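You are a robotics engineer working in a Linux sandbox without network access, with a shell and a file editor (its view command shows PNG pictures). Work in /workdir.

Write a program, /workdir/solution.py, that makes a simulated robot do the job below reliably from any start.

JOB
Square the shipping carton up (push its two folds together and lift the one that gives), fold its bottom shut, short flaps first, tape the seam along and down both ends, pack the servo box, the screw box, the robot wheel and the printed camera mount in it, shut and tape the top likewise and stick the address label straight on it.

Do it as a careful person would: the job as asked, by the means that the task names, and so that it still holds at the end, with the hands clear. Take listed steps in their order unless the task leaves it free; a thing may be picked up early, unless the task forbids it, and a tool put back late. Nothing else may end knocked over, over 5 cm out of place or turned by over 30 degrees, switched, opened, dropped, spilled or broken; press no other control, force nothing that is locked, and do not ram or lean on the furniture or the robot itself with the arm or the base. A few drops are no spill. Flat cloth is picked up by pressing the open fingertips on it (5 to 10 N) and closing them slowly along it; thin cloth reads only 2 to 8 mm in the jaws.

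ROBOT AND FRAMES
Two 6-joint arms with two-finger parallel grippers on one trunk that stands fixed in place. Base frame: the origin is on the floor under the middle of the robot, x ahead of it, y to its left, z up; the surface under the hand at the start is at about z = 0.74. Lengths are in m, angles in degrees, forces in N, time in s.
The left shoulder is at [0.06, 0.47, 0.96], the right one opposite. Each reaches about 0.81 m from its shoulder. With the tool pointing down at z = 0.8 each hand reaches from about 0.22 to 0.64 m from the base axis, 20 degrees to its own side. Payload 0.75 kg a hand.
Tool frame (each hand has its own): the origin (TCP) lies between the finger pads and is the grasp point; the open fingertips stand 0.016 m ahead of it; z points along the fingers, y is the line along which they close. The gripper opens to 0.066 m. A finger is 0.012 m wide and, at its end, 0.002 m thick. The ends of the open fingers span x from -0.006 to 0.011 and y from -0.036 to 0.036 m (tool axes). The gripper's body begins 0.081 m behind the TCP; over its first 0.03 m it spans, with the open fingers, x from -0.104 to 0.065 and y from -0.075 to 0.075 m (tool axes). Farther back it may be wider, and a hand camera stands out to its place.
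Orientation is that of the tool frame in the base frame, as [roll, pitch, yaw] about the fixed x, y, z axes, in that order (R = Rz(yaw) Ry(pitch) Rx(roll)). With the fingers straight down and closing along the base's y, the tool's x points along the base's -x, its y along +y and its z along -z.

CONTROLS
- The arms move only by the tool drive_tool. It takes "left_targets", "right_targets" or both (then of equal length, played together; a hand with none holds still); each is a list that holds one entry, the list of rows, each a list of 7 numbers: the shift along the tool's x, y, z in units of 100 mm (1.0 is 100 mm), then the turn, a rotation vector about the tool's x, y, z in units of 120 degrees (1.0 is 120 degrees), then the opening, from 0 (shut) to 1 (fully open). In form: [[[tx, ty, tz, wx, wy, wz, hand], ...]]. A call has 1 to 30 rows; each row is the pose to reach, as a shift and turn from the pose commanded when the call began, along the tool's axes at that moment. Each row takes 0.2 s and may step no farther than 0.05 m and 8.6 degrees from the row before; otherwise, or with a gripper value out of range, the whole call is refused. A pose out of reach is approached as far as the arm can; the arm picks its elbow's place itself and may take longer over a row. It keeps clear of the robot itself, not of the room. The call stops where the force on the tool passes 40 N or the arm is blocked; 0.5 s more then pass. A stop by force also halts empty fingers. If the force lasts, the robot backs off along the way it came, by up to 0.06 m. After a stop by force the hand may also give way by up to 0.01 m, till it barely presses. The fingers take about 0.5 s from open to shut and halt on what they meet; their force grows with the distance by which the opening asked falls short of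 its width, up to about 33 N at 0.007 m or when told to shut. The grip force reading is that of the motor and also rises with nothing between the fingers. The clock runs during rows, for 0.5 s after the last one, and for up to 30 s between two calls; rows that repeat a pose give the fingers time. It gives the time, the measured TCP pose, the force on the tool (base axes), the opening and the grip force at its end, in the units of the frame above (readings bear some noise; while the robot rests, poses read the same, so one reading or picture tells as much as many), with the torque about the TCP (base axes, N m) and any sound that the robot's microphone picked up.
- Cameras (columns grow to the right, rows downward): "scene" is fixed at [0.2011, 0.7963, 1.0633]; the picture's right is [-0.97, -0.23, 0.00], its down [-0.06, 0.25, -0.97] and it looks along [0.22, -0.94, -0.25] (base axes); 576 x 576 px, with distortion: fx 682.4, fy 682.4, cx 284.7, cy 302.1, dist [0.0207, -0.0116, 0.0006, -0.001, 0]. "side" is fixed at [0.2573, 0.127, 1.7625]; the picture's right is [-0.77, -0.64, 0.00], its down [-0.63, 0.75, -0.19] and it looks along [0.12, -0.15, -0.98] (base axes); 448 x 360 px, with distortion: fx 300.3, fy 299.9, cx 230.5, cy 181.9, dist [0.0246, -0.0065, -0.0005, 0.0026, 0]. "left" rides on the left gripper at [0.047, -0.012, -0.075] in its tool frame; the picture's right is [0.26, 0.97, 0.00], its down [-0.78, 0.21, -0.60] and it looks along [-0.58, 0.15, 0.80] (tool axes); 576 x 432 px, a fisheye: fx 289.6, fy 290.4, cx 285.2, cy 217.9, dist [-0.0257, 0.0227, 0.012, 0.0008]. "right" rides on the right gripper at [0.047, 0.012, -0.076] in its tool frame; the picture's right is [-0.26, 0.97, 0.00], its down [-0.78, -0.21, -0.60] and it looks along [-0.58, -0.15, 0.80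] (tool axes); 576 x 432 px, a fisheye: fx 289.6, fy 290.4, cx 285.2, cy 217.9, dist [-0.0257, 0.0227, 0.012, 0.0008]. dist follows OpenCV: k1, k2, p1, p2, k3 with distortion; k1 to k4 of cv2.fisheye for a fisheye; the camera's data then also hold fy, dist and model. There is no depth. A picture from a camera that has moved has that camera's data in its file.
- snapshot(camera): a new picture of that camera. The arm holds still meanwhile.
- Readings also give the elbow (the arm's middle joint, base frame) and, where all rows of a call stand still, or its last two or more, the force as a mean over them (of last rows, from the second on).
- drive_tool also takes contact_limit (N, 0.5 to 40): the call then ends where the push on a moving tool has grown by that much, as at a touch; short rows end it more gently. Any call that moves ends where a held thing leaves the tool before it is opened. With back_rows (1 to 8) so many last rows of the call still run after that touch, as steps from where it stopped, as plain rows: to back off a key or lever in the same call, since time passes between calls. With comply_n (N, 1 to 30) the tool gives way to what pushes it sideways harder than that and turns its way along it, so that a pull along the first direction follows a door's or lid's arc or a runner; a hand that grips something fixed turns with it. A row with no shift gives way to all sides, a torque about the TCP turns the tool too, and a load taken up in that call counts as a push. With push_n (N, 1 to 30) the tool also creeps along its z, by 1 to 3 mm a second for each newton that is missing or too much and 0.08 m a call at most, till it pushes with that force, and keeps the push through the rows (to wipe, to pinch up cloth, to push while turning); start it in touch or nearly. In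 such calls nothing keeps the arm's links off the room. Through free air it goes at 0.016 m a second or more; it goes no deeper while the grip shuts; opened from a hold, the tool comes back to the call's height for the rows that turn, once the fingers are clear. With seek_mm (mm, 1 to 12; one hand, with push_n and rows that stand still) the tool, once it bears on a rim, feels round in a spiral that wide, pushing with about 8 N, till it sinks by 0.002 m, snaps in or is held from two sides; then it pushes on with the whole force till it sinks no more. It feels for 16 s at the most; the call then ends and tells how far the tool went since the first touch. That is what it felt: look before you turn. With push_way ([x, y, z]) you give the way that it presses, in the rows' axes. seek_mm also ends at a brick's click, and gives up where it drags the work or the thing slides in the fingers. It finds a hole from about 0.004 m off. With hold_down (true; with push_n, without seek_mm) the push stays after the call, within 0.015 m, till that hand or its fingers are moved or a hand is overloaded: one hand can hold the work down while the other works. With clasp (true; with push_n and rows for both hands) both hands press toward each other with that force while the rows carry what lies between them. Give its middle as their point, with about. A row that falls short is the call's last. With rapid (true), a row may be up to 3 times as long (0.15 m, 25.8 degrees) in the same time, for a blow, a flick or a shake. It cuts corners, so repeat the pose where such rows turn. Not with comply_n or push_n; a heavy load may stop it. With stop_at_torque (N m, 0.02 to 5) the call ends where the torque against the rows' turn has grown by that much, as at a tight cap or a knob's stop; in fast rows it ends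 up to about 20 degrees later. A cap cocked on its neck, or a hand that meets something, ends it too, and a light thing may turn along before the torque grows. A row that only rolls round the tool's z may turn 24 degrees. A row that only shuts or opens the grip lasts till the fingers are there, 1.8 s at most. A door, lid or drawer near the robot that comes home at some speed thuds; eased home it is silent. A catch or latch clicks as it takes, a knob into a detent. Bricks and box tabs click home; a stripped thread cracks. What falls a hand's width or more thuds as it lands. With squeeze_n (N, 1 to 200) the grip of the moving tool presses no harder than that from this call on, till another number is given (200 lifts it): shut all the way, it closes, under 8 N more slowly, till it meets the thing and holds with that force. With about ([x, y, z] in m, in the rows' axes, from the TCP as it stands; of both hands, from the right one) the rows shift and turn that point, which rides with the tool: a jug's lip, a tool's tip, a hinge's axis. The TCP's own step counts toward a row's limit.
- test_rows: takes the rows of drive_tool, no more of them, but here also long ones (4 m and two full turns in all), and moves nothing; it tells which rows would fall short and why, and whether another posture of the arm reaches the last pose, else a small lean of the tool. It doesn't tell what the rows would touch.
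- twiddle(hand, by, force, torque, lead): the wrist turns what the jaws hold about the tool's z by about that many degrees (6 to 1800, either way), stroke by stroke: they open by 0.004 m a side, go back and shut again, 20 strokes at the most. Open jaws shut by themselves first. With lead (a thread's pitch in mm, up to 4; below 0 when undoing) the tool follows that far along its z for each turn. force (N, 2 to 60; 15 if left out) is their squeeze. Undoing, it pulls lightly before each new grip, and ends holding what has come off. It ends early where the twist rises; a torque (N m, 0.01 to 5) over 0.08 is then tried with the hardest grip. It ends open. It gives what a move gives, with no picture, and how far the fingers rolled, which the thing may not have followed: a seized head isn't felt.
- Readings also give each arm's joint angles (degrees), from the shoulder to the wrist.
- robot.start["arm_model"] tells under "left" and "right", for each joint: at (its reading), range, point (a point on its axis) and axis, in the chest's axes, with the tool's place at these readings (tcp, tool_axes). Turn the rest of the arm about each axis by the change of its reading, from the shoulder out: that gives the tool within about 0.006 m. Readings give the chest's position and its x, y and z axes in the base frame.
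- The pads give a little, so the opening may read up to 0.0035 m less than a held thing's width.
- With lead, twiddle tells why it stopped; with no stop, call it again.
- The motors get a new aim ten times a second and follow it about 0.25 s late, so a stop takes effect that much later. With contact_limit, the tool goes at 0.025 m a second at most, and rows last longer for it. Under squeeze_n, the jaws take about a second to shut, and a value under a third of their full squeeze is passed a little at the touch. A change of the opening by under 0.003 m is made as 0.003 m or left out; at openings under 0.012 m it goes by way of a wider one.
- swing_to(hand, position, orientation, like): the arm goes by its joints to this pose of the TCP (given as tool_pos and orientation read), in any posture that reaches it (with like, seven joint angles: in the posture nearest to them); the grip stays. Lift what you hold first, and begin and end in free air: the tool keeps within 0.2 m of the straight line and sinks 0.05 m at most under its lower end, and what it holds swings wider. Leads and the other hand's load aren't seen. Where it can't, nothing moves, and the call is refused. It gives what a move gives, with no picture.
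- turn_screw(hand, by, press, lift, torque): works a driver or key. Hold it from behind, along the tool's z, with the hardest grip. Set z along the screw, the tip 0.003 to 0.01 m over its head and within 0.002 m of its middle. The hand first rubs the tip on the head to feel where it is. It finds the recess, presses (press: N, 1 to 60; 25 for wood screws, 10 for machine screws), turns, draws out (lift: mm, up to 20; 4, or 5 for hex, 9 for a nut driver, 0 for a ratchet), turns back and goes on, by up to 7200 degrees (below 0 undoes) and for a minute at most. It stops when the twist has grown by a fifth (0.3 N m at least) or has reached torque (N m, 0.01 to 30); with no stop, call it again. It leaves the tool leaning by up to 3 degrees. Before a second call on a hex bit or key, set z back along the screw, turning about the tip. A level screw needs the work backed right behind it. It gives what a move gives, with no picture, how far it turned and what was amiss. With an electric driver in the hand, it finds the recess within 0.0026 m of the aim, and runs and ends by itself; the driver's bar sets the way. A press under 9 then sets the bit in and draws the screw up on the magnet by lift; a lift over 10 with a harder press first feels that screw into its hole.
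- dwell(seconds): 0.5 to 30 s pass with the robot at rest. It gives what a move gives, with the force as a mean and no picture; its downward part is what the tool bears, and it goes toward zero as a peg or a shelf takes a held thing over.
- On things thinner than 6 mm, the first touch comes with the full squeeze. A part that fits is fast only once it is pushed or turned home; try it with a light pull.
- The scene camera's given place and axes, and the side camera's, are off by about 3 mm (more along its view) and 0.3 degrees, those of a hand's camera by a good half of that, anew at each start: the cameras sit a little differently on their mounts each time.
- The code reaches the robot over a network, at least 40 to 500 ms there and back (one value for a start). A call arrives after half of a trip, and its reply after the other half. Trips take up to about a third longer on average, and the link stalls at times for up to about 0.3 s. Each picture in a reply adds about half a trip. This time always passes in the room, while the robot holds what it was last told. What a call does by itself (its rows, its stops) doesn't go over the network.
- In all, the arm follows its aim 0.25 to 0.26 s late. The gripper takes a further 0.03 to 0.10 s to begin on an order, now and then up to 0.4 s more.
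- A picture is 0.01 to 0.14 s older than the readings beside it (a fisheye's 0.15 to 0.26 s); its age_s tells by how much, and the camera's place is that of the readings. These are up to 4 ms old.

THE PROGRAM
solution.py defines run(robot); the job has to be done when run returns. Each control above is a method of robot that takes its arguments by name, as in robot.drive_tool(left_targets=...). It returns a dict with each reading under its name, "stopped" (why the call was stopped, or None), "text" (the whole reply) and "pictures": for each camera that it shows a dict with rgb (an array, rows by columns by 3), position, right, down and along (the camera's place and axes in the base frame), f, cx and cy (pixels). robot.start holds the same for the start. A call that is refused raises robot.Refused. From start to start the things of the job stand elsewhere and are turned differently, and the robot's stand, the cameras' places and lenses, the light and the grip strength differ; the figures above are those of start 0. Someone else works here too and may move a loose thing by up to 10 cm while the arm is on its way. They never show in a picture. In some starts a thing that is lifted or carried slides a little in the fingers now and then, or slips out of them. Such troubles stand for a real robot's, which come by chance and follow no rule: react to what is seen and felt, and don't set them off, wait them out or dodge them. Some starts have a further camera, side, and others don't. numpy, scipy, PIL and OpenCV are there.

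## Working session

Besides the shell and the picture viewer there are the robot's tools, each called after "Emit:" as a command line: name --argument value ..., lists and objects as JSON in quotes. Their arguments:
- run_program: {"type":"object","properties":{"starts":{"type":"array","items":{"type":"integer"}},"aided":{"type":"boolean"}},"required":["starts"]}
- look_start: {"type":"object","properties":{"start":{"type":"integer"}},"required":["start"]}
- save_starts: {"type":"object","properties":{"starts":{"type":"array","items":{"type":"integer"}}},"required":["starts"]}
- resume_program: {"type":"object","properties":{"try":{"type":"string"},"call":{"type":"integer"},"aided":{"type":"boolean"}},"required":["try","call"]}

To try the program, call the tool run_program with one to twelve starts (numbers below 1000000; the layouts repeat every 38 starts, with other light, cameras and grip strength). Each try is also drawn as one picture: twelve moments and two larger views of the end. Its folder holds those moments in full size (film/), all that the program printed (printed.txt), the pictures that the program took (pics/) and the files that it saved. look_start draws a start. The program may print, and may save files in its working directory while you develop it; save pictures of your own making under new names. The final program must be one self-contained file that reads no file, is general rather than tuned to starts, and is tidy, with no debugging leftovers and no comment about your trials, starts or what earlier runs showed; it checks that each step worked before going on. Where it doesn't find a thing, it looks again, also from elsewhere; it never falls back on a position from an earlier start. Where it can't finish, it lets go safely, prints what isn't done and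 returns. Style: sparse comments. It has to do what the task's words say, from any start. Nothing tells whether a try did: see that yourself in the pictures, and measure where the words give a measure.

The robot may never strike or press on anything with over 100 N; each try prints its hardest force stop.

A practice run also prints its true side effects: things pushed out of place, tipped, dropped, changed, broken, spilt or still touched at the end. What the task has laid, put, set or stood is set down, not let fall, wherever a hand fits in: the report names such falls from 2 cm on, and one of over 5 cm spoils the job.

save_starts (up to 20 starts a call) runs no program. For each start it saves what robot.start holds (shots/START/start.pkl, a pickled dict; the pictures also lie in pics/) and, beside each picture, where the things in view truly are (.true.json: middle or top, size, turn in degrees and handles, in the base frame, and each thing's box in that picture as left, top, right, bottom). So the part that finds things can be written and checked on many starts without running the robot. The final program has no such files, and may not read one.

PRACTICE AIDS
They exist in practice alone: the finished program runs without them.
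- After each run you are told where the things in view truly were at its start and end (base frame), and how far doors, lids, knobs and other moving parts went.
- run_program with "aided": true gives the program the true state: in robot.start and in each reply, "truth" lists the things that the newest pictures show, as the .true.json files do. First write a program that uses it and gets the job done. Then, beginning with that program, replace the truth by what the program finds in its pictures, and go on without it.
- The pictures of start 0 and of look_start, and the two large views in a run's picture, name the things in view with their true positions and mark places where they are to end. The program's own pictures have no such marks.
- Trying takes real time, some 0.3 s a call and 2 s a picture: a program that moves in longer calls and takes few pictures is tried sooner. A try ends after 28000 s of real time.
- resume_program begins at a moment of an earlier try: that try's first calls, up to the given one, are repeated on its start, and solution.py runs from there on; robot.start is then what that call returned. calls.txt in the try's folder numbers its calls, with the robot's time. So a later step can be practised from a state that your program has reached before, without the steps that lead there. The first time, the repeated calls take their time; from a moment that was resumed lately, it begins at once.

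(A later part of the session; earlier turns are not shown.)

```bash
cd /workdir && cat src/job1.py src/job2.py
```

```text
# ------------------------------------------------------------------ the job

SURVEY = (((0.34, 0.10, 1.03, -25, 95), (0.32, -0.47, 1.05, 0, 95)), ((0.33, 0.24, 1.05, -10, 102), (0.36, -0.22, 1.06, 0, 104)),
          ((0.42, 0.14, 1.0, -90, 62), (0.42, -0.33, 1.0, 90, 66)), ((0.30, 0.12, 1.02, -10, 66), (0.30, -0.25, 1.02, 5, 68)))
FARTHER = (((0.33, 0.02, 1.02, -50, 80), (0.33, -0.58, 1.03, -20, 85)), ((0.42, 0.3, 1.03, -20, 85), (0.38, -0.1, 1.02, 40, 80)))
HIGH = 1.05


def posed(x, y, z, azimuth, dip):
    return vec(x, y, z), pointing(azimuth, dip)


class Bench:
    """Knows where the things lie, and moves the items and the flat carton about."""

    def __init__(self, robot):
        self.bot = Robot(robot)
        self.left, self.right = self.arms = self.bot.arms
        self.items, self.gun, self.label = {}, None, None
        self.height, self.body = 0.9, []

    def views(self, stations):
        shots = {arm: [] for arm in self.arms}
        for station in stations:
            self.bot.travel({arm: [posed(*where)] for arm, where in zip(self.arms, station)}, 0, OPEN)
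            for arm in self.arms:
                shots[arm].append(self.bot.look(arm))
        return shots

    def survey(self):
        for arm in self.arms:
            self.bot.swing(arm, arm.q)
        shots = {arm: [] for arm in self.arms}
        for stations in (SURVEY, FARTHER, SURVEY):
            for arm, more in self.views(stations).items():
                shots[arm] += more
                arm.white = np.median([shot.white for shot in shots[arm]], 0)
                dark = np.max([shot.light for shot in shots[arm]], 0) < -0.6
                arm.fingers = cv2.dilate(dark.astype(np.float32), np.ones((5, 5)))
                for shot in shots[arm]:
                    shot.balance(arm.white)
                    shot.fingers = arm.fingers
            faults = calibrate(self.arms, shots)
            if faults is None:
                continue
            for arm, found in zip(self.arms, faults):
                arm.recalibrate(found)
            every = shots[self.left] + shots[self.right]
            self.flat, self.label, self.gun = find_flat(every), find_label(every), find_gun(every)
            self.items = {name: find_item(every, name) for name in ITEMS}
            if not any(place is None for place in (self.flat, self.label, self.gun, *self.items.values())):
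                self.front, self.end = find_rims(every)
                return self.choose_site()
        raise Failed('the carton, the items, the label and the tape gun were not all found')

    def fixtures(self):
        return [solid(0, 0, 0, (0.36, 1.4, 0.1)), solid(*self.label, (0.122, 0.122, 0.078), 0.026), solid(*self.label, (*LABEL, 0.078)),
                solid(*self.gun, (0.13, 0.03, 0.048), -0.09, -0.018), solid(*self.gun, (0.07, 0.104, 0.058), 0.036, 0.01),
                solid(*self.gun, (0.104, 0.07, 0.058), 0.036, 0.01), solid(*self.gun, (0.07, 0.06, 0.058), 0.12, -0.033)]

    def loose(self, but=None):
        return [solid(*place, ITEMS[name][1]) for name, place in self.items.items() if name != but]

    def watch(self, target, arms=None, wide=1.0):
        """Pictures of a spot from both sides."""
        paths = {}
        for arm in arms or self.arms:
            azimuth = bearing(target - shoulder(arm.side))
            options = [(target - wide * far * slant(heading(azimuth + k), dip), pointing(azimuth + k, dip + 10))
                       for dip in (62, 52, 42, 72, 32) for k in (0, -20, 20) for far in (0.24, 0.3)]
            paths[arm] = [next((pose for pose in options if arm.ease([pose]) > 12 and pose[0][2] > target[2] + 0.15),
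                               max(options, key=lambda pose: arm.ease([pose])))]
        self.bot.travel(paths, self.height, OPEN)
        return [self.bot.look(arm) for arm in paths]

    def rest(self, *arms):
        self.bot.travel({arm: [posed(0.3, 0.36 * arm.side, HIGH, -25 * arm.side, 85)] for arm in arms}, HIGH, OPEN)

    def choose_site(self):
        """Where the carton is to stand: in reach of both hands, with room to be turned."""
        def cost(p):
            return abs(p[1] + 0.14) + abs(p[0] - 0.35) + 5 * max(0, 0.15 - clearance(p[None], self.fixtures()))
        spots = grid((self.front + 0.09, 0.45), (-0.25, -0.09), 0.005).reshape(-1, 3)
        self.site = np.r_[min(spots, key=cost)[:2], -82]
        self.dock = vec(self.front + 0.05, self.site[1] + 0.18)

    def opening(self, place, slack=1.0):
        """How the left hand leans if the carton can be opened and stood up from this place, else None."""
        solids = self.fixtures()
        spread = flat_print(place)
        if spread[:, 0].max() > max(0.59, flat_print(self.flat)[:, 0].max()) or place[0] < self.front + 0.075 * slack:
            return None
        fars = [far_fold(place, square) for square in (0, 45, 90)]
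        back = 0.015 * heading(place[2])
        if clearance(spread, solids) < 0.01 * slack - 0.004 or clearance(hand_points(fars + [moved(fars[0], back)], 0), solids) < 0.012 * slack:
            return None
        if self.right.ease(fars) < 16 * slack:
            return None
        if any(clearance(footprint(*(place + (self.site - place) * t), 0.22, 0.252 - 0.07 * t), solids) < 0.012 * slack for t in (0.3, 0.6)):
            return None
        for skew in sorted((0, -12, -24), key=lambda skew: -min(self.left.ease([near_fold(place, skew)]), 19)):
            low = near_fold(place, skew)
            if self.left.ease([low]) > 14 * slack and clearance(hand_points([low, moved(low, -back)], 0), solids) > 0.015 * slack:
                for dip in (55, 45, 35):
                    if self.left.ease([near_fold(place, skew, dip, raised) for raised in (0, 25, 52)]) > 10 * slack:
                        return (skew, dip) if self.left.ease(standing_up(self.left, place, self.site, ON_FLAPS)) > 7 * slack else None
        return None

    def choose_flat(self):
        """The place nearest to where the flat carton lies from which it can be opened."""
        if self.opening(self.flat, 0.8):
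            return self.flat
        places = [vec(x, y, yaw) for x in np.arange(0.3, 0.47, 0.015) for y in np.arange(-0.24, 0.03, 0.015) for yaw in range(-115, -59, 5)]
        places.sort(key=lambda place: norm((place - self.flat) * (1, 1, 0.003)))
        for slack in (1.3, 1.0, 0.6):
            for place in places:
                if self.opening(place, slack):
                    return place
        raise Failed('there is no room to open the carton')

    def obstacles(self, but=None):
        return self.fixtures() + self.loose(but) + self.body

    def grade(self, arm, poses, opening, solids):
        """One where the arm is at ease in these poses and the hand well clear, below zero where they are impossible."""
        ease = arm.ease(poses) / 12
        return min(ease, clearance(hand_points(poses, opening), solids) / 0.012 - 0.2, 1) if ease > 0 else -1

    def plan_shift(self, arm, name, targets, floor=TABLE, solids=None):
        """The grade, grip and target with which an item is moved best."""
        best, around_it = (-1, None, None), self.obstacles(name)
        for grasp in grasps(name):
            pose, lean = holding(self.items[name], grasp), abs(grasp[1] - 90) / 200
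            first = self.grade(arm, [hover(pose), pose], min(grasp[2] + 0.02, OPEN), around_it)
            for k, target in enumerate(targets):
                if first - lean - k / 500 <= max(best[0], 0):
                    break
                pose = holding(target, grasp, floor)
                second = self.grade(arm, [hover(pose), pose], grasp[2] + 0.012, around_it if solids is None else solids)
                best = max(best, (min(first, second) - lean - k / 500, grasp, target), key=lambda plan: plan[0])
        return best

    def search(self, name):
        for wide in (1.0, 1.3):
            place = find_item(self.watch(vec(*self.items[name][:2], TABLE), wide=wide), name, around(self.items[name], 0.2 * wide))
            if place is not None:
                break
        else:
            place = find_item(sum(self.views(SURVEY + FARTHER).values(), []), name, ((0.2, 0.7), (-0.6, 0.45)))
        if place is None:
            raise Failed('the %s is not to be found' % name)
        self.items[name] = place
        self.rest(*self.arms)

    def pick(self, arm, name, grasp):
        """Looks again from close by and lifts the item; False if it is not where it was or does not come along."""
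        opening = min(grasp[2] + 0.02, OPEN)
        pose = holding(self.items[name], grasp)
        self.bot.travel({arm: [hover(pose), pose]}, self.height, OPEN)
        place = find_item([self.bot.look(arm)], name, around(self.items[name]))
        if place is None:
            self.search(name)
            return False
        change = place - self.items[name]
        change[2] = 0 if name == 'robot wheel' else wrap(change[2], 180)
        self.items[name] = self.items[name] + change
        if norm(change * (1, 1, 0.001)) > 0.02:
            return False
        pose = holding(self.items[name], grasp)
        self.bot.move({arm: [(*hover(pose, 0.04), opening)]})
        self.bot.settle(arm)
        self.bot.move({arm: [pose]}, step=0.02)
        self.bot.settle(arm, within=0.003, tries=1)
        self.bot.grip(arm, 0, squeeze_n=10)
        if abs(arm.gap - grasp[2]) < 0.006 and self.bot.move({arm: [moved(pose, 0.04 * Z)]}, step=0.02) and arm.gap > grasp[2] - 0.008:
            return True
        self.release(arm, pose, OPEN)
        return False

    def release(self, arm, pose, opening, rise=0.08):
        self.bot.move({arm: [(*pose, None)]}, step=0.02)
        self.bot.grip(arm, opening, squeeze_n=200)
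        self.bot.move({arm: [moved(pose, 0.03 * Z), moved(pose, rise * Z)]}, step=0.03)

    def shift(self, arm, name, grasp, target):
        """Moves an item to another place on the table; False if it has to be tried again."""
        if not self.pick(arm, name, grasp):
            return False
        pose = holding(target, grasp)
        way = [arm.goal[0] + (pose[0] - arm.goal[0]) * t for t in np.linspace(0, 1, 12)]
        clear = clearance(np.array(way) * (1, 1, 0) + (TABLE + 0.04) * Z, self.fixtures()[1:] + [s for s in self.body if s[2][2] > 0.01]) > 0.1
        if not self.bot.travel({arm: [moved(pose, 0.02 * Z), pose]}, 0.82 if clear else self.height) or arm.gap < grasp[2] - 0.008:
            self.items[name] = np.r_[arm.goal[0][:2], 0]
            self.release(arm, arm.goal, OPEN)
            self.search(name)
            return False
        self.bot.settle(arm)
        self.release(arm, pose, min(grasp[2] + 0.016, OPEN))
        self.items[name] = target
        return True

    def nudge(self, name):
        """Pushes an item that no hand can take towards the middle of the left hand's reach."""
        place, solids, plans = self.items[name], self.obstacles(name), []
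        spot, aim = vec(*place[:2], TABLE + 0.009), vec(0.36, 0.12, TABLE)
        for way, arm, dip in itertools.product(map(heading, range(0, 360, 20)), self.arms, (75, 60, 48, 38)):
            azimuth, end = bearing(spot - shoulder(arm.side)), spot + 0.06 * way
            back = 0.05 + max(0, -way @ heading(azimuth)) * 0.035 * cos(dip) / sin(dip)
            path = [edge_on(tip, azimuth, dip, azimuth - 90 * arm.side) for tip in (spot - back * way, end - 0.03 * way)]
            if clearance(np.array([(spot + end) / 2, end]), [s for s in solids if s[2][:2].tolist() != (LABEL / 2).tolist()]) > 0.03:
                grade = self.grade(arm, [moved(path[0], 0.06 * Z)] + path, 0, solids)
                plans += [(min(grade, 0.6) / 5 - norm(end - aim), arm, path)] * int(grade > 0.1)
        if not plans:
            raise Failed('the %s is out of reach' % name)
        _, arm, path = max(plans, key=lambda plan: plan[0])
        self.bot.travel({arm: [moved(path[0], 0.02 * Z)] + path}, self.height, 0)
        self.bot.settle(arm)
        self.bot.move({arm: path + [moved(path[1], 0.06 * Z)]}, step=0.012)
        self.search(name)

    def standing_room(self):
        return solid(*self.site, (0.25, 0.22, 0.18))

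    def handy(self, name, place):
        """Whether the left hand can still fetch an item from a place when the carton stands."""
        solids = self.fixtures() + [self.standing_room()]
        return any(self.grade(self.left, [hover(pose), pose], min(grasp[2] + 0.02, OPEN), solids) > 0.4
                   for grasp in grasps(name) for pose in [holding(place, grasp)])

    def make_room(self, goal):
        """Moves the items that lie where the carton or the hands have to go."""
        lean = self.opening(goal, 0.6)
        low = near_fold(goal, *lean)
        ring = [self.site[:2] + r * heading(k)[:2] for r in (0.08, 0.15) for k in range(0, 360, 12)]
        busy = np.concatenate(
            [flat_print(self.flat + (goal - self.flat) * t) for t in (np.linspace(0.2, 1, 5) if goal is not self.flat else ())]
            + [footprint(*(goal + (self.site - goal) * t), 0.24, 0.26) for t in (0.3, 0.6)]
            + [hand_points([low, moved(low, -0.03 * heading(goal[2]))], 0) - 0.015 * Z, np.c_[ring, np.full(len(ring), TABLE)]])
        spare = np.concatenate([busy, flat_print(self.flat), footprint(*self.dock, 0, 0.1, 0.1)])
        for _ in range(14):
            names = [name for name, place in self.items.items()
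                     if clearance(busy, [solid(*place, ITEMS[name][1])]) < 0.015 or not self.handy(name, place)]
            if not names:
                return
            for arms, avoid in ((self.arms, spare), ([self.right], flat_print(self.flat))):
                plans = [(*self.plan_shift(arm, name, self.parking(arm, name, avoid)), arm, name) for arm in arms for name in names]
                grade, grasp, target, arm, name = max(plans, key=lambda plan: min(plan[0], 0.3) + plan[0] / 100 + plan[3].side / 20 * (plan[0] > 0))
                if grade > 0:
                    self.shift(arm, name, grasp, target)
                    break
            else:
                self.nudge(names[0])
            self.rest(self.right)
        raise Failed('the items could not be moved out of the way')

    def parking(self, arm, name, spare):
        """Free places for an item, the roomiest and nearest first, each with several turns."""
        others, spots = self.fixtures() + self.loose(name) + [self.standing_room()], []
        for p in grid((self.front + 0.05, 0.6), (-0.1, self.end - 0.045), 0.02).reshape(-1, 3):
            room = min(clearance(p[None], others) - 0.035, np.linalg.norm(spare - p, axis=1).min() - 0.04)
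            far, left = (norm((p - shoulder(side))[:2]) for side in (arm.side, LEFT))
            if room > 0.012 and 0.22 < min(far, left) and max(far - 0.04, left) < 0.6:
                spots.append((0.2 * norm(p[:2] - self.items[name][:2]) + max(0, far - 0.52, left - 0.52) - min(room, 0.04), *p[:2]))
        places = (vec(x, y, yaw) for _, x, y in sorted(spots)[:30] for yaw in range(0, 360, 30))
        return list(itertools.islice((place for place in places if self.handy(name, place)), 48))

    def see_flat(self, guess):
        centre = vec(guess[0], guess[1], TABLE) + WIDE / 2 * heading(guess[2])
        for wide in (1.1, 1.3):
            shots = self.watch(centre, wide=wide)
            fit = best_fit(shots, lying, (guess, spot_flat(shots)), PLACE)
            if fit.share > 0.6:
                self.flat = fit.x
                return
        raise Failed('the flat carton is not to be seen')

    def drag(self, goal):
        """Presses on the flat carton and slides it: with both hands, or with the right alone to bring it within reach."""
        def places(lead):
            return [self.flat + (goal - self.flat) * (t, t, t ** lead) for t in np.linspace(0, 1, 7)]

        def presses(arm, way, spots):
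            paths = (pressing(arm.side, way, vec(*spot, 0), dip) for dip in (75, 65, 55, 48) for spot in spots)
            return next((path for path in paths if self.grade(arm, [moved(path[0], 0.06 * Z)] + path[::3], 0, self.fixtures() + self.loose()) > 0.8), None)

        way = max(map(places, (1, 2, 0.5)), key=lambda way: min(min(clearance(flat_print(p), self.fixtures()), 0.02) for p in way[2:]))
        left = presses(self.left, way, ((-0.07, 0), (-0.07, -0.04), (-0.08, -0.08), (-0.08, -0.105)))
        if left:
            paths = {self.left: left, self.right: presses(self.right, way, ((0.21, 0), (0.18, 0), (0.16, -0.04), (0.16, 0.04)))}
        else:
            way = [np.r_[self.flat[:2] + (goal - self.flat)[:2] * t - WIDE / 2 * (heading(self.flat[2]) - heading(goal[2]))[:2] * t, self.flat[2]]
                   for t in np.linspace(0, 1, 7)]
            paths = {self.right: presses(self.right, way, ((WIDE / 2, 0), (WIDE / 2 + 0.03, 0)))}
            self.rest(self.left)
        if None in paths.values():
            raise Failed('the flat carton is out of reach')
        self.bot.travel({arm: [moved(path[0], 0.02 * Z)] + path for arm, path in paths.items()}, self.height, 0)
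        self.bot.move({arm: [path[0], (None, None, None, -6 * Z)] + [(*pose, None, 2.5 * unit(pose[0] - before[0]) - 6 * Z)
                                                                    for before, pose in zip(path, path[1:])]
                       for arm, path in paths.items()}, step=0.012, insist=2)
        self.bot.move({arm: [(*arm.pose, None, FREE), moved(arm.pose, 0.05 * Z)] for arm in paths}, step=0.025, insist=1)
        self.see_flat(way[-1])

    def lay_out(self):
        """Makes room and brings the flat carton to where both hands can open it."""
        for _ in range(6):
            self.body = [solid(*self.flat, (0.366, 0.252, 0.01), WIDE / 2)]
            before, goal = self.flat, self.choose_flat()
            self.make_room(goal)
            self.see_flat(before)
            if norm((self.flat - before) * (1, 1, 0.003)) < 0.02:
                if goal is not before:
                    self.drag(goal)
                if norm((self.flat - goal) * (1, 1, 0.003)) < 0.02 and self.opening(self.flat, 0.6):
                    return
        raise Failed('the flat carton could not be brought within reach')
```

```bash
cd /workdir && cat src/job3.py src/job4.py src/job5.py src/job6.py
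```

```text
class Job(Bench):
    def see_tube(self, guess, squares, far=0):
        """Place and squareness of the carton on its front wall."""
        for wide in (1.2, 1.45):
            shots = self.watch(vec(guess[0], guess[1], TABLE + 0.06), wide=wide)
            fit = best_fit(shots, lambda *x: lying(*x, far), [np.r_[guess[:3], square] for square in squares], np.r_[PLACE, 15])
            if fit.share > 0.55:
                return fit.x
        raise Failed('the carton is not to be seen')

    def bend(self, place, squeeze, higher):
        """Pushes the two folds together, lifts the right one and bends the walls past square, so that they stay."""
        def push(square, force):
            self.bot.move({left: [(*low, None, 0.5 * force * u)], right: [(*moved(far_fold(place, square), lift), None, -force * u)]},
                          step=0.012, insist=2)

        left, right, u = self.left, self.right, heading(place[2])
        lean = self.opening(place[:3], 0.3) or (0, 45)
        out = unit(flat(vec(*place[:2], 0) - shoulder(LEFT)))
        brace, first = u - 0.6 * out * (out @ u), place[3] * (place[3] > 10)
        low, rising = near_fold(place, *lean), [near_fold(place, *lean, raised) for raised in (5, 10, 18, 26, 34, 42, 50)]
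        starts = {left: moved(low, -0.013 * u), right: moved(far_fold(place, first), 0.013 * u)}
        self.bot.travel({left: [moved(starts[left], 0.015 * Z), low] + rising,
                         right: [moved(starts[right], 0.01 * Z), far_fold(place, 45), far_fold(place, 86)]}, self.height, 0)
        self.bot.settle(left, right)
        self.bot.move({left: [moved(starts[left], -0.005 * Z)], right: [moved(starts[right], -0.0117 * Z * (not first))]}, step=0.007)
        level = np.clip([arm.pose[0][2] - starts[arm][0][2] for arm in self.arms], -0.012, (0.005, -0.003))
        low, lift = moved(low, (level[0] - 0.001) * Z), (level[1] + 0.0077 + higher) * Z * (not first)
        self.bot.move({right: [moved(starts[right], lift - 0.004 * u)]})
        self.bot.settle(right, within=0.0006, tries=3)
        for force in (0, 4, 8):
            push(first, force)
        if not first:
            for square, force in [(0, 12), (3.5, 12)] + [(7.5, force) for force in np.arange(12, squeeze + 1, 3.5)]:
                push(square, force)
        for square in (10, 14, 19, 25, 32, 40, 50, 62, 74, 86):
            if square > first:
                push(square, np.interp(square, (10, 35, 86), (12 if first else squeeze, 10, 8)))
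            span = norm(right.pose[0] + TIP * right.pose[1][:, 2] - left.pose[0] - TIP * left.pose[1][:, 2])
            if square == 32 and not first and span > 0.359:
                for square in (20, 10, 0):
                    push(square, 6)
                break
        else:
            self.bot.move({left: [(*moved(pose, 0.003 * u), None, 8 * brace) for pose in rising]}, step=0.012, insist=2)
            self.bot.wait(6)
            self.bot.move({left: [(*pose, None, 2 * brace) for pose in rising[::-1] + [moved(low, 0.004 * Z)]]}, step=0.015, insist=2)
        self.bot.move({arm: [(None, None, None, FREE), moved(arm.goal, way + 0.02 * Z), moved(arm.goal, way + 0.08 * Z)]
                       for arm, way in ((left, -0.03 * u), (right, 0.05 * u * (square > 40) + 0.005 * u))}, step=0.015, insist=2)

    def square_up(self):
        self.tube = np.r_[self.flat, 0]
        for squeeze, higher in ((22.5, 0), (22.5, 0.001), (26, 0), (26, -0.001), (26, 0.002)):
            if self.tube[3] < 10:
                self.flat, self.height = self.tube[:3], 0.9
                self.lay_out()
                self.tube = np.r_[self.flat, 0]
            self.height = 0.96
            self.bend(self.tube, squeeze, higher)
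            self.tube = self.see_tube(self.tube, (85, 2, 40))
            if self.tube[3] > 76:
                return
        raise Failed('the carton does not stay square')

    def see_box(self, *guesses):
        """Place, squareness and flaps of the standing carton."""
        for wide in (1.15, 1.4):
            shots = self.watch(vec(*guesses[0][:2], TABLE + self.depth + 0.04), wide=wide)
            fit = best_fit(shots, lambda *x: standing(self.depth, *x), guesses, np.r_[PLACE, 5, [20] * 4])
            if fit.share > 0.55:
                self.box = fit.x
                return shots
        raise Failed('the carton is not to be seen')

    def stand(self, depth):
        """Takes the lying carton by its upper flap and stands it with that end up."""
        arm, u = self.left, heading(self.tube[2])
        path = standing_up(arm, self.tube + np.r_[(WIDE * cos(self.tube[3]) * u)[:2], 0, 0], self.site, depth)
        before = moved(path[0], -0.042 * heading(self.tube[2] + 90))
        self.rest(self.right)
        self.bot.travel({arm: [moved(before, 0.03 * Z), before] + path}, 1.0, 0.045)
        self.bot.move({arm: [before]})
        self.bot.settle(arm)
        self.bot.move({arm: [path[0]]}, step=0.02)
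        self.bot.grip(arm, 0, squeeze_n=200)
        self.bot.move({arm: [moved(pose, 0.002 * Z) for pose in path[1:]] + path[-1:]}, step=0.02, insist=1)
        self.bot.settle(arm, within=0.005, tries=1)
        self.bot.grip(arm, 0.045)
        self.bot.move({arm: [hover(path[-1], 0.06)]}, step=0.03)
        self.depth, self.height = depth, TABLE + depth + 0.18
        self.see_box(np.r_[self.site, 90, 0, 0, 0, 0])

    def rim(self):
        """The middle of the carton's upper end, the way along its seam and the way across."""
        x, y, yaw = self.box[:3]
        return vec(x, y, TABLE + self.depth + TALL / 2), heading(yaw), heading(yaw + 90)

    def follow(self, paths, step):
        for k in range(len(paths[self.left])):
            self.bot.move({arm: path[k:k + 1] for arm, path in paths.items()}, step=step, insist=1)
            for arm in self.arms:
                arm.correct(0.5)

    def fold_short(self):
        """Both hands push the short flaps in against each other, off the middle by as much as squares the carton."""
        def at(arm, inward, height, dip, gap=0.03, force=0.0):
            way, aside = u * arm.side, np.clip((90 - self.box[3]) * 0.002, -0.024, 0.024) * arm.side
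            spot = top - (LONG / 2 - inward + abs(aside * cos(self.box[3]))) * way + height * Z - (0.01 + aside) * w
            return (*by_pad(spot, bearing(way), dip, gap), force * unit(height * way - inward * Z))

        top, u, w = self.rim()
        arc = ((-0.035, 0.1, 60), (-0.03, 0.056, 68), (-0.006, 0.056, 68), (0.004, 0.055, 68, 0.03, 1), (0.013, 0.053, 68, 0.03, 2),
               (0.022, 0.049, 68, 0.03, 3), (0.032, 0.041, 66, 0.03, 3), (0.041, 0.027, 58, 0.024, 4), (0.045, 0.01, 50, 0.015, 4),
               (0.043, -0.01, 45, 0.015, 4), (0.038, -0.024, 45, 0.015, 4))
        paths = {arm: max(([at(arm, inward, height, min(dip, steep), *more) for inward, height, dip, *more in arc] for steep in (68, 62, 56, 50)),
                          key=lambda path: min(arm.ease(path), 8)) for arm in self.arms}
        self.bot.travel(paths, self.height, 0.03)
        paths = {arm: path[1:] for arm, path in paths.items()}
        self.follow(paths, 0.012)
        self.bot.wait(3)
        self.bot.move({arm: [at(arm, 0.03, 0.03, 48, 0.015), at(arm, -0.01, 0.1, 55, 0.015)] for arm in self.arms}, step=0.025, insist=1)

    def crease(self, end, gap):
        """Pinches a short flap against its wall, so that it stays level."""
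        def at(opening, height=-0.024):
            tip = top + end * u * (0.108 - min(opening, 0.03) / 2) + height * Z + 0.0016 * (90 - dip) * w
            return (*by_tip(tip, pointing(self.box[2] + 90, dip)), opening)

        arm, (top, u, w) = self.right, self.rim()
        for dip in (90, 82, 74, 66):
            if arm.ease([at(OPEN, 0.1), at(OPEN)]) > 8:
                break
        self.bot.travel({arm: [at(OPEN, 0.1), at(OPEN)]}, self.height, OPEN)
        self.bot.move({arm: [at(OPEN, 0.035)]})
        self.bot.settle(arm, within=0.003, tries=1)
        self.bot.move({arm: [(*at(OPEN), -3 * Z)]}, step=0.015)
        self.bot.move({arm: [at(opening) for opening in (0.045, 0.045, 0.03, 0.03, 0.02, 0.02, gap, gap)]}, insist=4)
        self.bot.wait(3)
        self.bot.move({arm: [(*at(0.03), FREE), at(OPEN), at(OPEN), at(OPEN, 0.03), at(OPEN, 0.1)]}, step=0.03, insist=4)

    def at_long(self, arm, inward, height, force=0.0):
        """The left hand at the near flap, the right hand at the far one, with the inner finger at a place from the hinge."""
        top, u, w = self.rim()
        way = w * arm.side
        tip = top - (0.113 - inward) * way + (height + 0.004) * Z + np.interp(inward, (0.005, 0.025), (0.02, 0.004)) * u * arm.side
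        return (*by_tip(tip, pointing(bearing(u * arm.side), 50 - 5 * arm.side)), OPEN, force * unit(height * way - inward * Z))

    def bend_long(self, starts, arc, leave):
        """Turns both long flaps at once along an arc (angle, radius, torque)."""
        paths = {arm: [self.at_long(arm, r * sin(a), r * cos(a), torque / r) for a, r, torque in arc] for arm in self.arms}
        starts = dict(zip(self.arms, starts))
        self.bot.travel({arm: [self.at_long(arm, starts[arm], 0.11)] + path for arm, path in paths.items()}, self.height, OPEN)
        self.bot.move({arm: [self.at_long(arm, starts[arm], 0.05)] for arm in self.arms}, step=0.03)
        self.bot.settle(*self.arms, within=0.003, tries=1)
        self.follow(paths, 0.015)
        self.bot.wait(6)
        self.bot.move({arm: [self.at_long(arm, *spot) for spot in leave] for arm in self.arms}, step=0.02, insist=1)

    def fold_long(self):
        arc = ((-25, 0.054, 0), (-10, 0.052, 0.1), (5, 0.052, 0.15), (18, 0.052, 0.22), (30, 0.05, 0.33), (42, 0.048, 0.42), (55, 0.045, 0.44),
               (68, 0.042, 0.38), (82, 0.04, 0.4), (92, 0.04, 0.5))
        self.bend_long([min(-0.02, -0.015 + 0.075 * sin(flap)) for flap in self.box[4::2]],
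                       [point for point in arc if point[0] > min(*self.box[4::2], 0) - 5], ((0.04, 0.03), (0.025, 0.06), (0, 0.11)))

    def spread(self):
        """Bends the long flaps outwards, so that a hand fits between them."""
        for more in (0, 8, 16):
            if max(self.box[4::2]) < -22:
                return
            arc = ((5, 0.055, 0), (-8, 0.055, -0.15), (-22, 0.054, -0.25), (-36, 0.052, -0.35), (-48, 0.05, -0.4), (-56 - more, 0.048, -0.42))
            self.bend_long([0.02 + 0.075 * sin(flap) for flap in self.box[4::2]], arc, ((-0.02, 0.05), (-0.01, 0.11)))
            self.see_box(np.r_[self.box[:4], -32, 0, -32, 0], self.box)
        if max(self.box[4::2]) > -15:
            raise Failed('the long flaps do not stay spread')

    def fold(self):
        """Folds the upper end shut, short flaps first."""
        for gap in (0.012, 0.012, 0.009, 0.009):
            if min(self.box[5::2]) > 84:
                break
            if min(self.box[5::2]) < 55:
                self.fold_short()
                self.see_box(np.r_[self.box[:3], 90, 0, 76, 0, 76], self.box)
            self.rest(self.left)
            for end, flap in zip((1, -1), self.box[5::2]):
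                if 55 < flap < 86:
                    self.crease(end, gap)
            self.see_box(np.r_[self.box[:3], 90, 0, 89, 0, 89], self.box)
        else:
            raise Failed('the short flaps do not stay down')
        for _ in range(3):
            self.fold_long()
            self.see_box(np.r_[self.box[:4], 53, 89, 53, 89], self.box)
            if min(self.box[4::2]) > 38:
                return
        raise Failed('the long flaps do not stay folded')

    def straddle(self, height=0.0, push=FREE):
        """The open left hand with a finger on each long flap."""
        top, u, w = self.rim()
        return (*by_tip(top - 0.062 * u + (height + 0.008) * Z, pointing(self.box[2], 50)), OPEN, push)

    def hold_shut(self):
        arm = self.left
        self.bot.travel({arm: [self.straddle(0.08), self.straddle()]}, self.height, OPEN)
        self.bot.move({arm: [self.straddle(0.055)]})
        self.bot.settle(arm)
        self.bot.move({arm: [self.straddle(0.03, -4 * Z), self.straddle(0.01, -12 * Z), self.straddle(0, -16 * Z)]}, step=0.01, insist=2)

    def gun_arc(self, rises):
        """The right hand on the handle while the gun leans by so many degrees on its nose."""
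        a = heading(self.gun[2])
        p = vec(*self.gun[:2], GUN_Z) + turn(Z, self.gun[2]) @ GUN_GRIP
        return [(p + 0.23 * ((1 - cos(rise)) * a / 2 + sin(rise) * Z), pointing(self.gun[2], 75)) for rise in rises]

    def take_gun(self):
        """Lifts the gun by the end of its handle and lets it swing into line with the hand."""
        arm = self.right
        for _ in range(4):
            (pose,) = self.gun_arc([0])
            self.bot.travel({arm: [moved(hover(pose, 0.16), 0.04 * heading(self.gun[2])), pose]}, self.height, OPEN)
            before, found = self.gun, find_gun([self.bot.look(arm)], around(self.gun, 0.14))
            if found is None:
                found = find_gun(sum(self.views(FARTHER[:1] + SURVEY[:1]).values(), []))
            self.gun = before if found is None else found
            if found is None or norm((found - before) * (1, 1, 0.002)) > 0.04:
                continue
            pose, *arc = self.gun_arc((0, 15, 30, 45, 60, 75))
            self.bot.move({arm: [(*hover(pose, 0.05), 0.05)]})
            self.bot.settle(arm)
            self.bot.move({arm: [pose]}, step=0.02)
            self.bot.settle(arm, tries=1)
            self.bot.grip(arm, 0, squeeze_n=200)
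            if 0.012 < arm.gap < 0.028:
                hanging = arc[-1][0] + 0.04 * Z, pointing(self.gun[2], 90)
                self.bot.move({arm: [(*point, None, 2 * Z) for point in arc] + [moved(arc[-1], 0.04 * Z), hanging]}, step=0.025, insist=1)
                for squeeze in (20, 12, 8):
                    self.bot.grip(arm, 0, squeeze_n=squeeze)
                self.bot.grip(arm, 0, squeeze_n=200)
                if arm.gap > 0.012:
                    arm.nose, arm.weight = ROLLER, 3.0
                    return self.bot.move({arm: [(None, None, None, FREE)]})
            self.release(arm, arm.goal, OPEN)
        raise Failed('the tape gun could not be taken')

    def lay_gun(self):
        arm = self.right
        arc = self.gun_arc((80, 68, 56, 44, 32, 20, 10, 4, 0))
        self.bot.travel({arm: [moved(arc[0], 0.03 * Z)] + arc}, 1.06)
        arm.nose, arm.weight = FREE, 0
        self.bot.move({arm: arc}, step=0.02, insist=1)
        self.release(arm, arc[-1], 0.05)

    def rolling(self, along, height, lean, play=0.0, push=FREE):
        """The right hand with the gun's roller at a place by the seam; play is how far its nose has yielded upwards in the grip."""
        top, u, w = self.rim()
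        nose = self.right.nose + play * Y
        R = frame(slant(-u, lean), x=-w) @ spun(np.cross(unit(nose), unit(ROLLER)))
        return top + along * u + (height + 0.003) * Z - R @ nose, R, 0, push

    def see_roller(self, along=None):
        """Finds with the left camera how far the gun has swung aside; along is where its roller bears on the seam."""
        arm, (top, u, w), shot = self.right, self.rim(), self.bot.look(self.left)
        p, R = arm.pose
        centre = p + R @ arm.nose
        if along is not None:
            centre = top + along * u + 0.015 * Z + (centre - top) @ w * w
        up, k = unit(np.cross(centre - shot.eye, w)), np.arange(-90, 91) / 1000
        tape = shot.at(shot.colour('tape'), shot.project(centre + k[:, None, None] * w + k[95:125, None] * up))
        bands = np.convolve(tape.mean(1), np.ones(55), 'same') / 48
        if bands.max() > 0.4:
            arm.nose = arm.nose + X * k[bands > bands.max() - 0.02].mean() / (R[:, 0] @ w)
        return bands.max() > 0.4

    def tape(self):
        """Tapes from the middle of the seam to its right end and down the wall, and cuts."""
        def roll(*where, step=0.012):
            self.bot.move({self.left: [self.straddle(0, hold)], arm: [moved(self.rolling(*where), aside * w)]}, step=step, insist=1)
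            heard.append(self.bot.heard)

        def steer():
            return np.clip(aside + 0.7 * (arm.short @ w - aside), -0.02, 0.02)

        arm, (top, u, w), hold, aside, heard = self.right, self.rim(), -16 * Z, 0.0, []
        self.bot.travel({arm: [self.rolling(0.02, 0.07, 55), self.rolling(0, 0, 45, 0.034), self.rolling(0.122, -0.04, 4)]}, 1.15)
        for height in (0.04, 0.026):
            if not self.see_roller():
                raise Failed('the tape gun is not to be seen')
            roll(-0.024, height, 55, step=0.03)
            self.bot.settle(arm)
        self.see_roller()
        roll(-0.024, 0.012, 53)
        for along, lean in ((-0.024, 47), (-0.008, 45), (0.01, 45), (0.03, 45), (0.05, 42), (0.07, 34), (0.086, 22), (0.098, 12)):
            roll(along, 0.012, lean, 0.034, 1.5 * u - 4.5 * Z)
            self.see_roller(along)
            aside = steer()
        hold = hold + 4 * u
        roll(0.108, 0.012, 5, 0, 2 * u)
        for out, low in ((0.128, -0.014), (0.136, -0.022)):
            roll(out, 0.01, 4, 0, 2 * u)
            wall, aside = 0.12, steer()
            roll(out + max(0, arm.short @ u), low, 3)
            for height in np.linspace(low, -0.046, 4):
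                roll(wall, height, 3, 0, -6.5 * u)
                wall, aside = np.clip(wall - arm.short @ u, 0.106, 0.13), steer()
            if arm.short[2] > -0.006:
                break
        aside = 0.0
        roll(0.138, -0.045, 8, -0.02)
        roll(0.14, -0.038, 50, -0.02, step=0.03)
        self.bot.settle(arm)
        for out, lean, force in ((0.008, 51, 0), (0.002, 52, 4), (0, 53, 6), (0, 56, 6), (-0.003, 52, 8), (-0.003, 48, 8), (-0.005, 55, 9), (-0.005, 60, 9)):
            roll(wall + out, -0.038, lean, -0.02, -force * u)
            if 'snap' in heard[-1]:
                break
        roll(0.16, -0.025, 54, -0.02, step=0.02)
        self.bot.move({self.left: [self.straddle(), self.straddle(0.08)]}, step=0.02, insist=1)

    def see_tape(self):
        """Whether the left and the right half of the seam are taped, each with its tail down the wall."""
        shots = self.see_box(np.r_[self.box[:4], 90, 90, 90, 90], np.r_[self.box[:4], 53, 90, 53, 90])
        top, u, w = self.rim()
        self.bot.travel({arm: [(top - 0.09 * way - 0.17 * slant(way, 38), pointing(bearing(way), 52))]
                         for arm, way in ((self.left, u), (self.right, -u))}, self.height, OPEN)
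        shots += [self.bot.look(arm) for arm in self.arms]
        return [min(self.box[4::2]) > 72 and least_tape(shots, top + 0.003 * Z, end * u, w) > 0.12 for end in (-1, 1)]

    def seal(self):
        """Tapes one half of the seam, turns the carton round and tapes the other."""
        left = right = False
        for _ in range(5):
            self.turn_box(-93, right)
            self.hold_shut()
            self.take_gun()
            self.tape()
            self.lay_gun()
            left, right = self.see_tape()
            if left and right:
                return
        raise Failed('the seam could not be taped')

    def couple(self, by, shift):
        """Paths on which two fingertips, on opposite walls near opposite corners, turn the carton and shift it."""
        def path(arm, dip, follow):
            poses, home = [], 115 if arm is self.left else -100
            for out, t in [(0.02, 0)] + [(0.004, t) for t in np.linspace(0, 1, 9)] + [(0.02, 1)]:
                n = normal + by * t - 180 * (arm is self.right)
                tip = top + t * shift + (half + out) * heading(n) + lever * np.sign(by) * heading(n + 90) - 0.02 * Z
                poses.append(by_tip(tip, pointing(home + follow * (n - home) + 180, dip)))
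            return poses

        top = self.rim()[0]
        k = round((128 - by / 2 - self.box[2]) / 90)
        normal, (half, lever) = self.box[2] + 90 * k, (0.0785, 0.075) if k % 2 else (0.1085, 0.052)
        shift = heading(normal + by / 2) * (heading(normal + by / 2) @ shift)
        return {arm: max((path(arm, dip, follow) for dip in dips for follow in (0.5, 0.7, 0.35)),
                         key=lambda poses: self.grade(arm, poses, 0, self.fixtures()))
                for arm, dips in ((self.left, (52, 60, 44)), (self.right, (64, 72, 56)))}, shift

    def turn_box(self, yaw, about=False):
        """Turns the standing carton to a direction, or by half a turn more, and brings it back to the site."""
        for _ in range(7):
            by, shift = yaw - 180 * about - self.box[2], flat(self.site - self.box[:3])
            if abs(by) < 7 and norm(shift) < 0.03:
                self.box[2] += 180 * about
                return
            by = math.copysign(abs(by) / math.ceil(abs(by) / 95 + 1e-6) + 3, by)
            paths, shift = self.couple(by, shift)
            self.bot.travel({arm: [moved(path[0], 0.035 * Z)] + path for arm, path in paths.items()}, self.height, 0)
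            self.bot.move({arm: path[:1] for arm, path in paths.items()})
            self.bot.settle(*self.arms, within=0.004, tries=1)
            self.bot.move({arm: path + [moved(path[-1], 0.05 * Z)] for arm, path in paths.items()}, step=0.014, insist=1)
            guess = self.box + np.r_[shift[:2], by, np.zeros(5)]
            self.see_box(guess, (guess + self.box) / 2, self.box)
        raise Failed('the carton could not be turned')

    def tip_over(self):
        """Clasps the end walls by their upper near corners and lays the carton on its far wall, the open end towards the robot."""
        def at(arm, spot, force, out=0.0):
            way = u * arm.side
            return (*by_pad(spot - (0.108 + out) * way, bearing(way), 55, OPEN), force * way)

        self.turn_box(-83)
        top, u, w = self.rim()
        corner = top - 0.06 * w - 0.016 * Z
        edge = flat(top) + (self.front + 0.025 + 0.105 * abs(u[0]) - top[0]) / w[0] * w + TABLE * Z
        reach = math.hypot(0.138, corner[2] - TABLE)
        arc = [edge + reach * (sin(a) * w + cos(a) * Z) for a in (6, 16, 26, 36, 44, 50)]
        spots = [corner, corner + 0.02 * Z, edge + (reach + 0.004) * Z] + arc
        self.bot.travel({arm: [at(arm, corner + 0.04 * Z, 0, 0.02)] + [at(arm, spot, 0) for spot in spots] for arm in self.arms}, self.height, OPEN)
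        self.bot.move({arm: [at(arm, corner, 0, 0.015)] for arm in self.arms})
        self.bot.settle(*self.arms)
        self.bot.move({arm: [at(arm, corner, 0), at(arm, corner, 3), at(arm, corner, 6)] for arm in self.arms}, step=0.008)
        for spot in spots[1:]:
            self.bot.move({arm: [at(arm, spot, 6)] for arm in self.arms}, step=0.01, insist=1)
        self.bot.move({arm: [at(arm, arc[-1], 0), at(arm, arc[-1], 0, 0.02), at(arm, arc[-1] + 0.06 * Z, 0, 0.025)] for arm in self.arms}, step=0.015)
        self.height = 0.97
        self.tube = self.see_tube(np.r_[(edge + ON_FLAPS * w)[:2], self.box[2]], (90,), 90)

    def stowing(self, name, height=0.0):
        """The right hand with an item over its place in the carton, leaning so that it keeps off the flaps."""
        (top, u, w), (end, side) = self.rim(), SLOTS[name]
        R = turn(w, -6 * end) @ turn(u, 13 * side) @ pointing(bearing(-end * u), 90)
        along = np.interp(height, (0.035, 0.05), (0.041, 0.03))
        return flat(top) + along * end * u + 0.032 * side * w + (TABLE + 0.038 + height) * Z, R

    def lower(self, name):
        """Brings the held item down into the carton; False if something is in the way."""
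        arm = self.right
        for height in (0.09, 0.07, 0.05, 0.035, 0.018, 0):
            self.bot.move({arm: [self.stowing(name, height)]}, step=0.02)
            if arm.pose[0][2] > self.stowing(name, height)[0][2] + 0.012:
                return False
            self.bot.settle(arm, within=0.003, tries=int(height in (0.09, 0.035)))
        return True

    def upright_grip(self, name, place):
        """The grade of the right hand's best grip from straight above, across the item's narrow side, and that grip."""
        solids = self.obstacles(name)
        grips = [grasp for grasp in grasps(name) if grasp[1] == 90 and (grasp[0] % 180 == 0 or name in ROUND_ABOUT)]
        return max((self.grade(self.right, [holding(place, grasp), hover(holding(place, grasp))], min(grasp[2] + 0.02, OPEN), solids), grasp)
                   for grasp in grips)

    def convey(self, name):
        """Brings an item within the right hand's reach."""
        spots = [np.r_[self.dock + (dx, dy), yaw] for dy in (0, -0.015, 0.015) for dx in (0, 0.03, 0.06) for yaw in range(0, 360, 30)]
        grades = [self.upright_grip(name, spot)[0] for spot in spots]
        spots = [spot for spot, grade in zip(spots, grades) if grade > max(0.6 * max(grades), 0)]
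        grade, grasp, target, arm = max(((*self.plan_shift(arm, name, spots), arm) for arm in self.arms), key=lambda plan: plan[0])
        if grade <= 0:
            return self.nudge(name)
        self.shift(arm, name, grasp, target)
        self.rest(arm)

    def stow(self, name):
        """Puts an item into the carton; False if it has to be tried again."""
        arm, (grade, grasp) = self.right, self.upright_grip(name, self.items[name])
        if grade < 0.3:
            self.convey(name)
            grade, grasp = self.upright_grip(name, self.items[name])
        if grade <= 0 or not self.pick(arm, name, grasp):
            return False
        self.bot.travel({arm: [self.stowing(name, 0.18), self.stowing(name)]}, self.height)
        down = arm.gap > grasp[2] - 0.008 and self.lower(name)
        if down:
            self.bot.grip(arm, grasp[2] + 0.012, squeeze_n=200)
        self.bot.move({arm: [self.stowing(name, height) for height in (0.035, 0.05, 0.18) if height > arm.pose[0][2] - TABLE - 0.038]}, step=0.025, insist=1)
        if not down and arm.gap > grasp[2] - 0.008:
            pose = holding(self.items[name], grasp)
            self.bot.travel({arm: [moved(pose, 0.02 * Z), pose]}, self.height)
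            self.release(arm, pose, min(grasp[2] + 0.016, OPEN))
        self.bot.grip(arm, OPEN, squeeze_n=200)
        self.see_box(self.box)
        if spot_item([self.bot.look(arm)], name, around(self.box, 0.09))[1] > 0.1:
            del self.items[name]
            return True
        self.search(name)
        return False

    def pack(self):
        for name in ITEMS:
            for _ in range(5):
                self.spread()
                self.rest(self.left)
                self.body = [solid(*self.box[:3], (0.218, 0.2, 0.18))]
                if self.stow(name):
                    break
            else:
                raise Failed('the %s could not be packed' % name)
```

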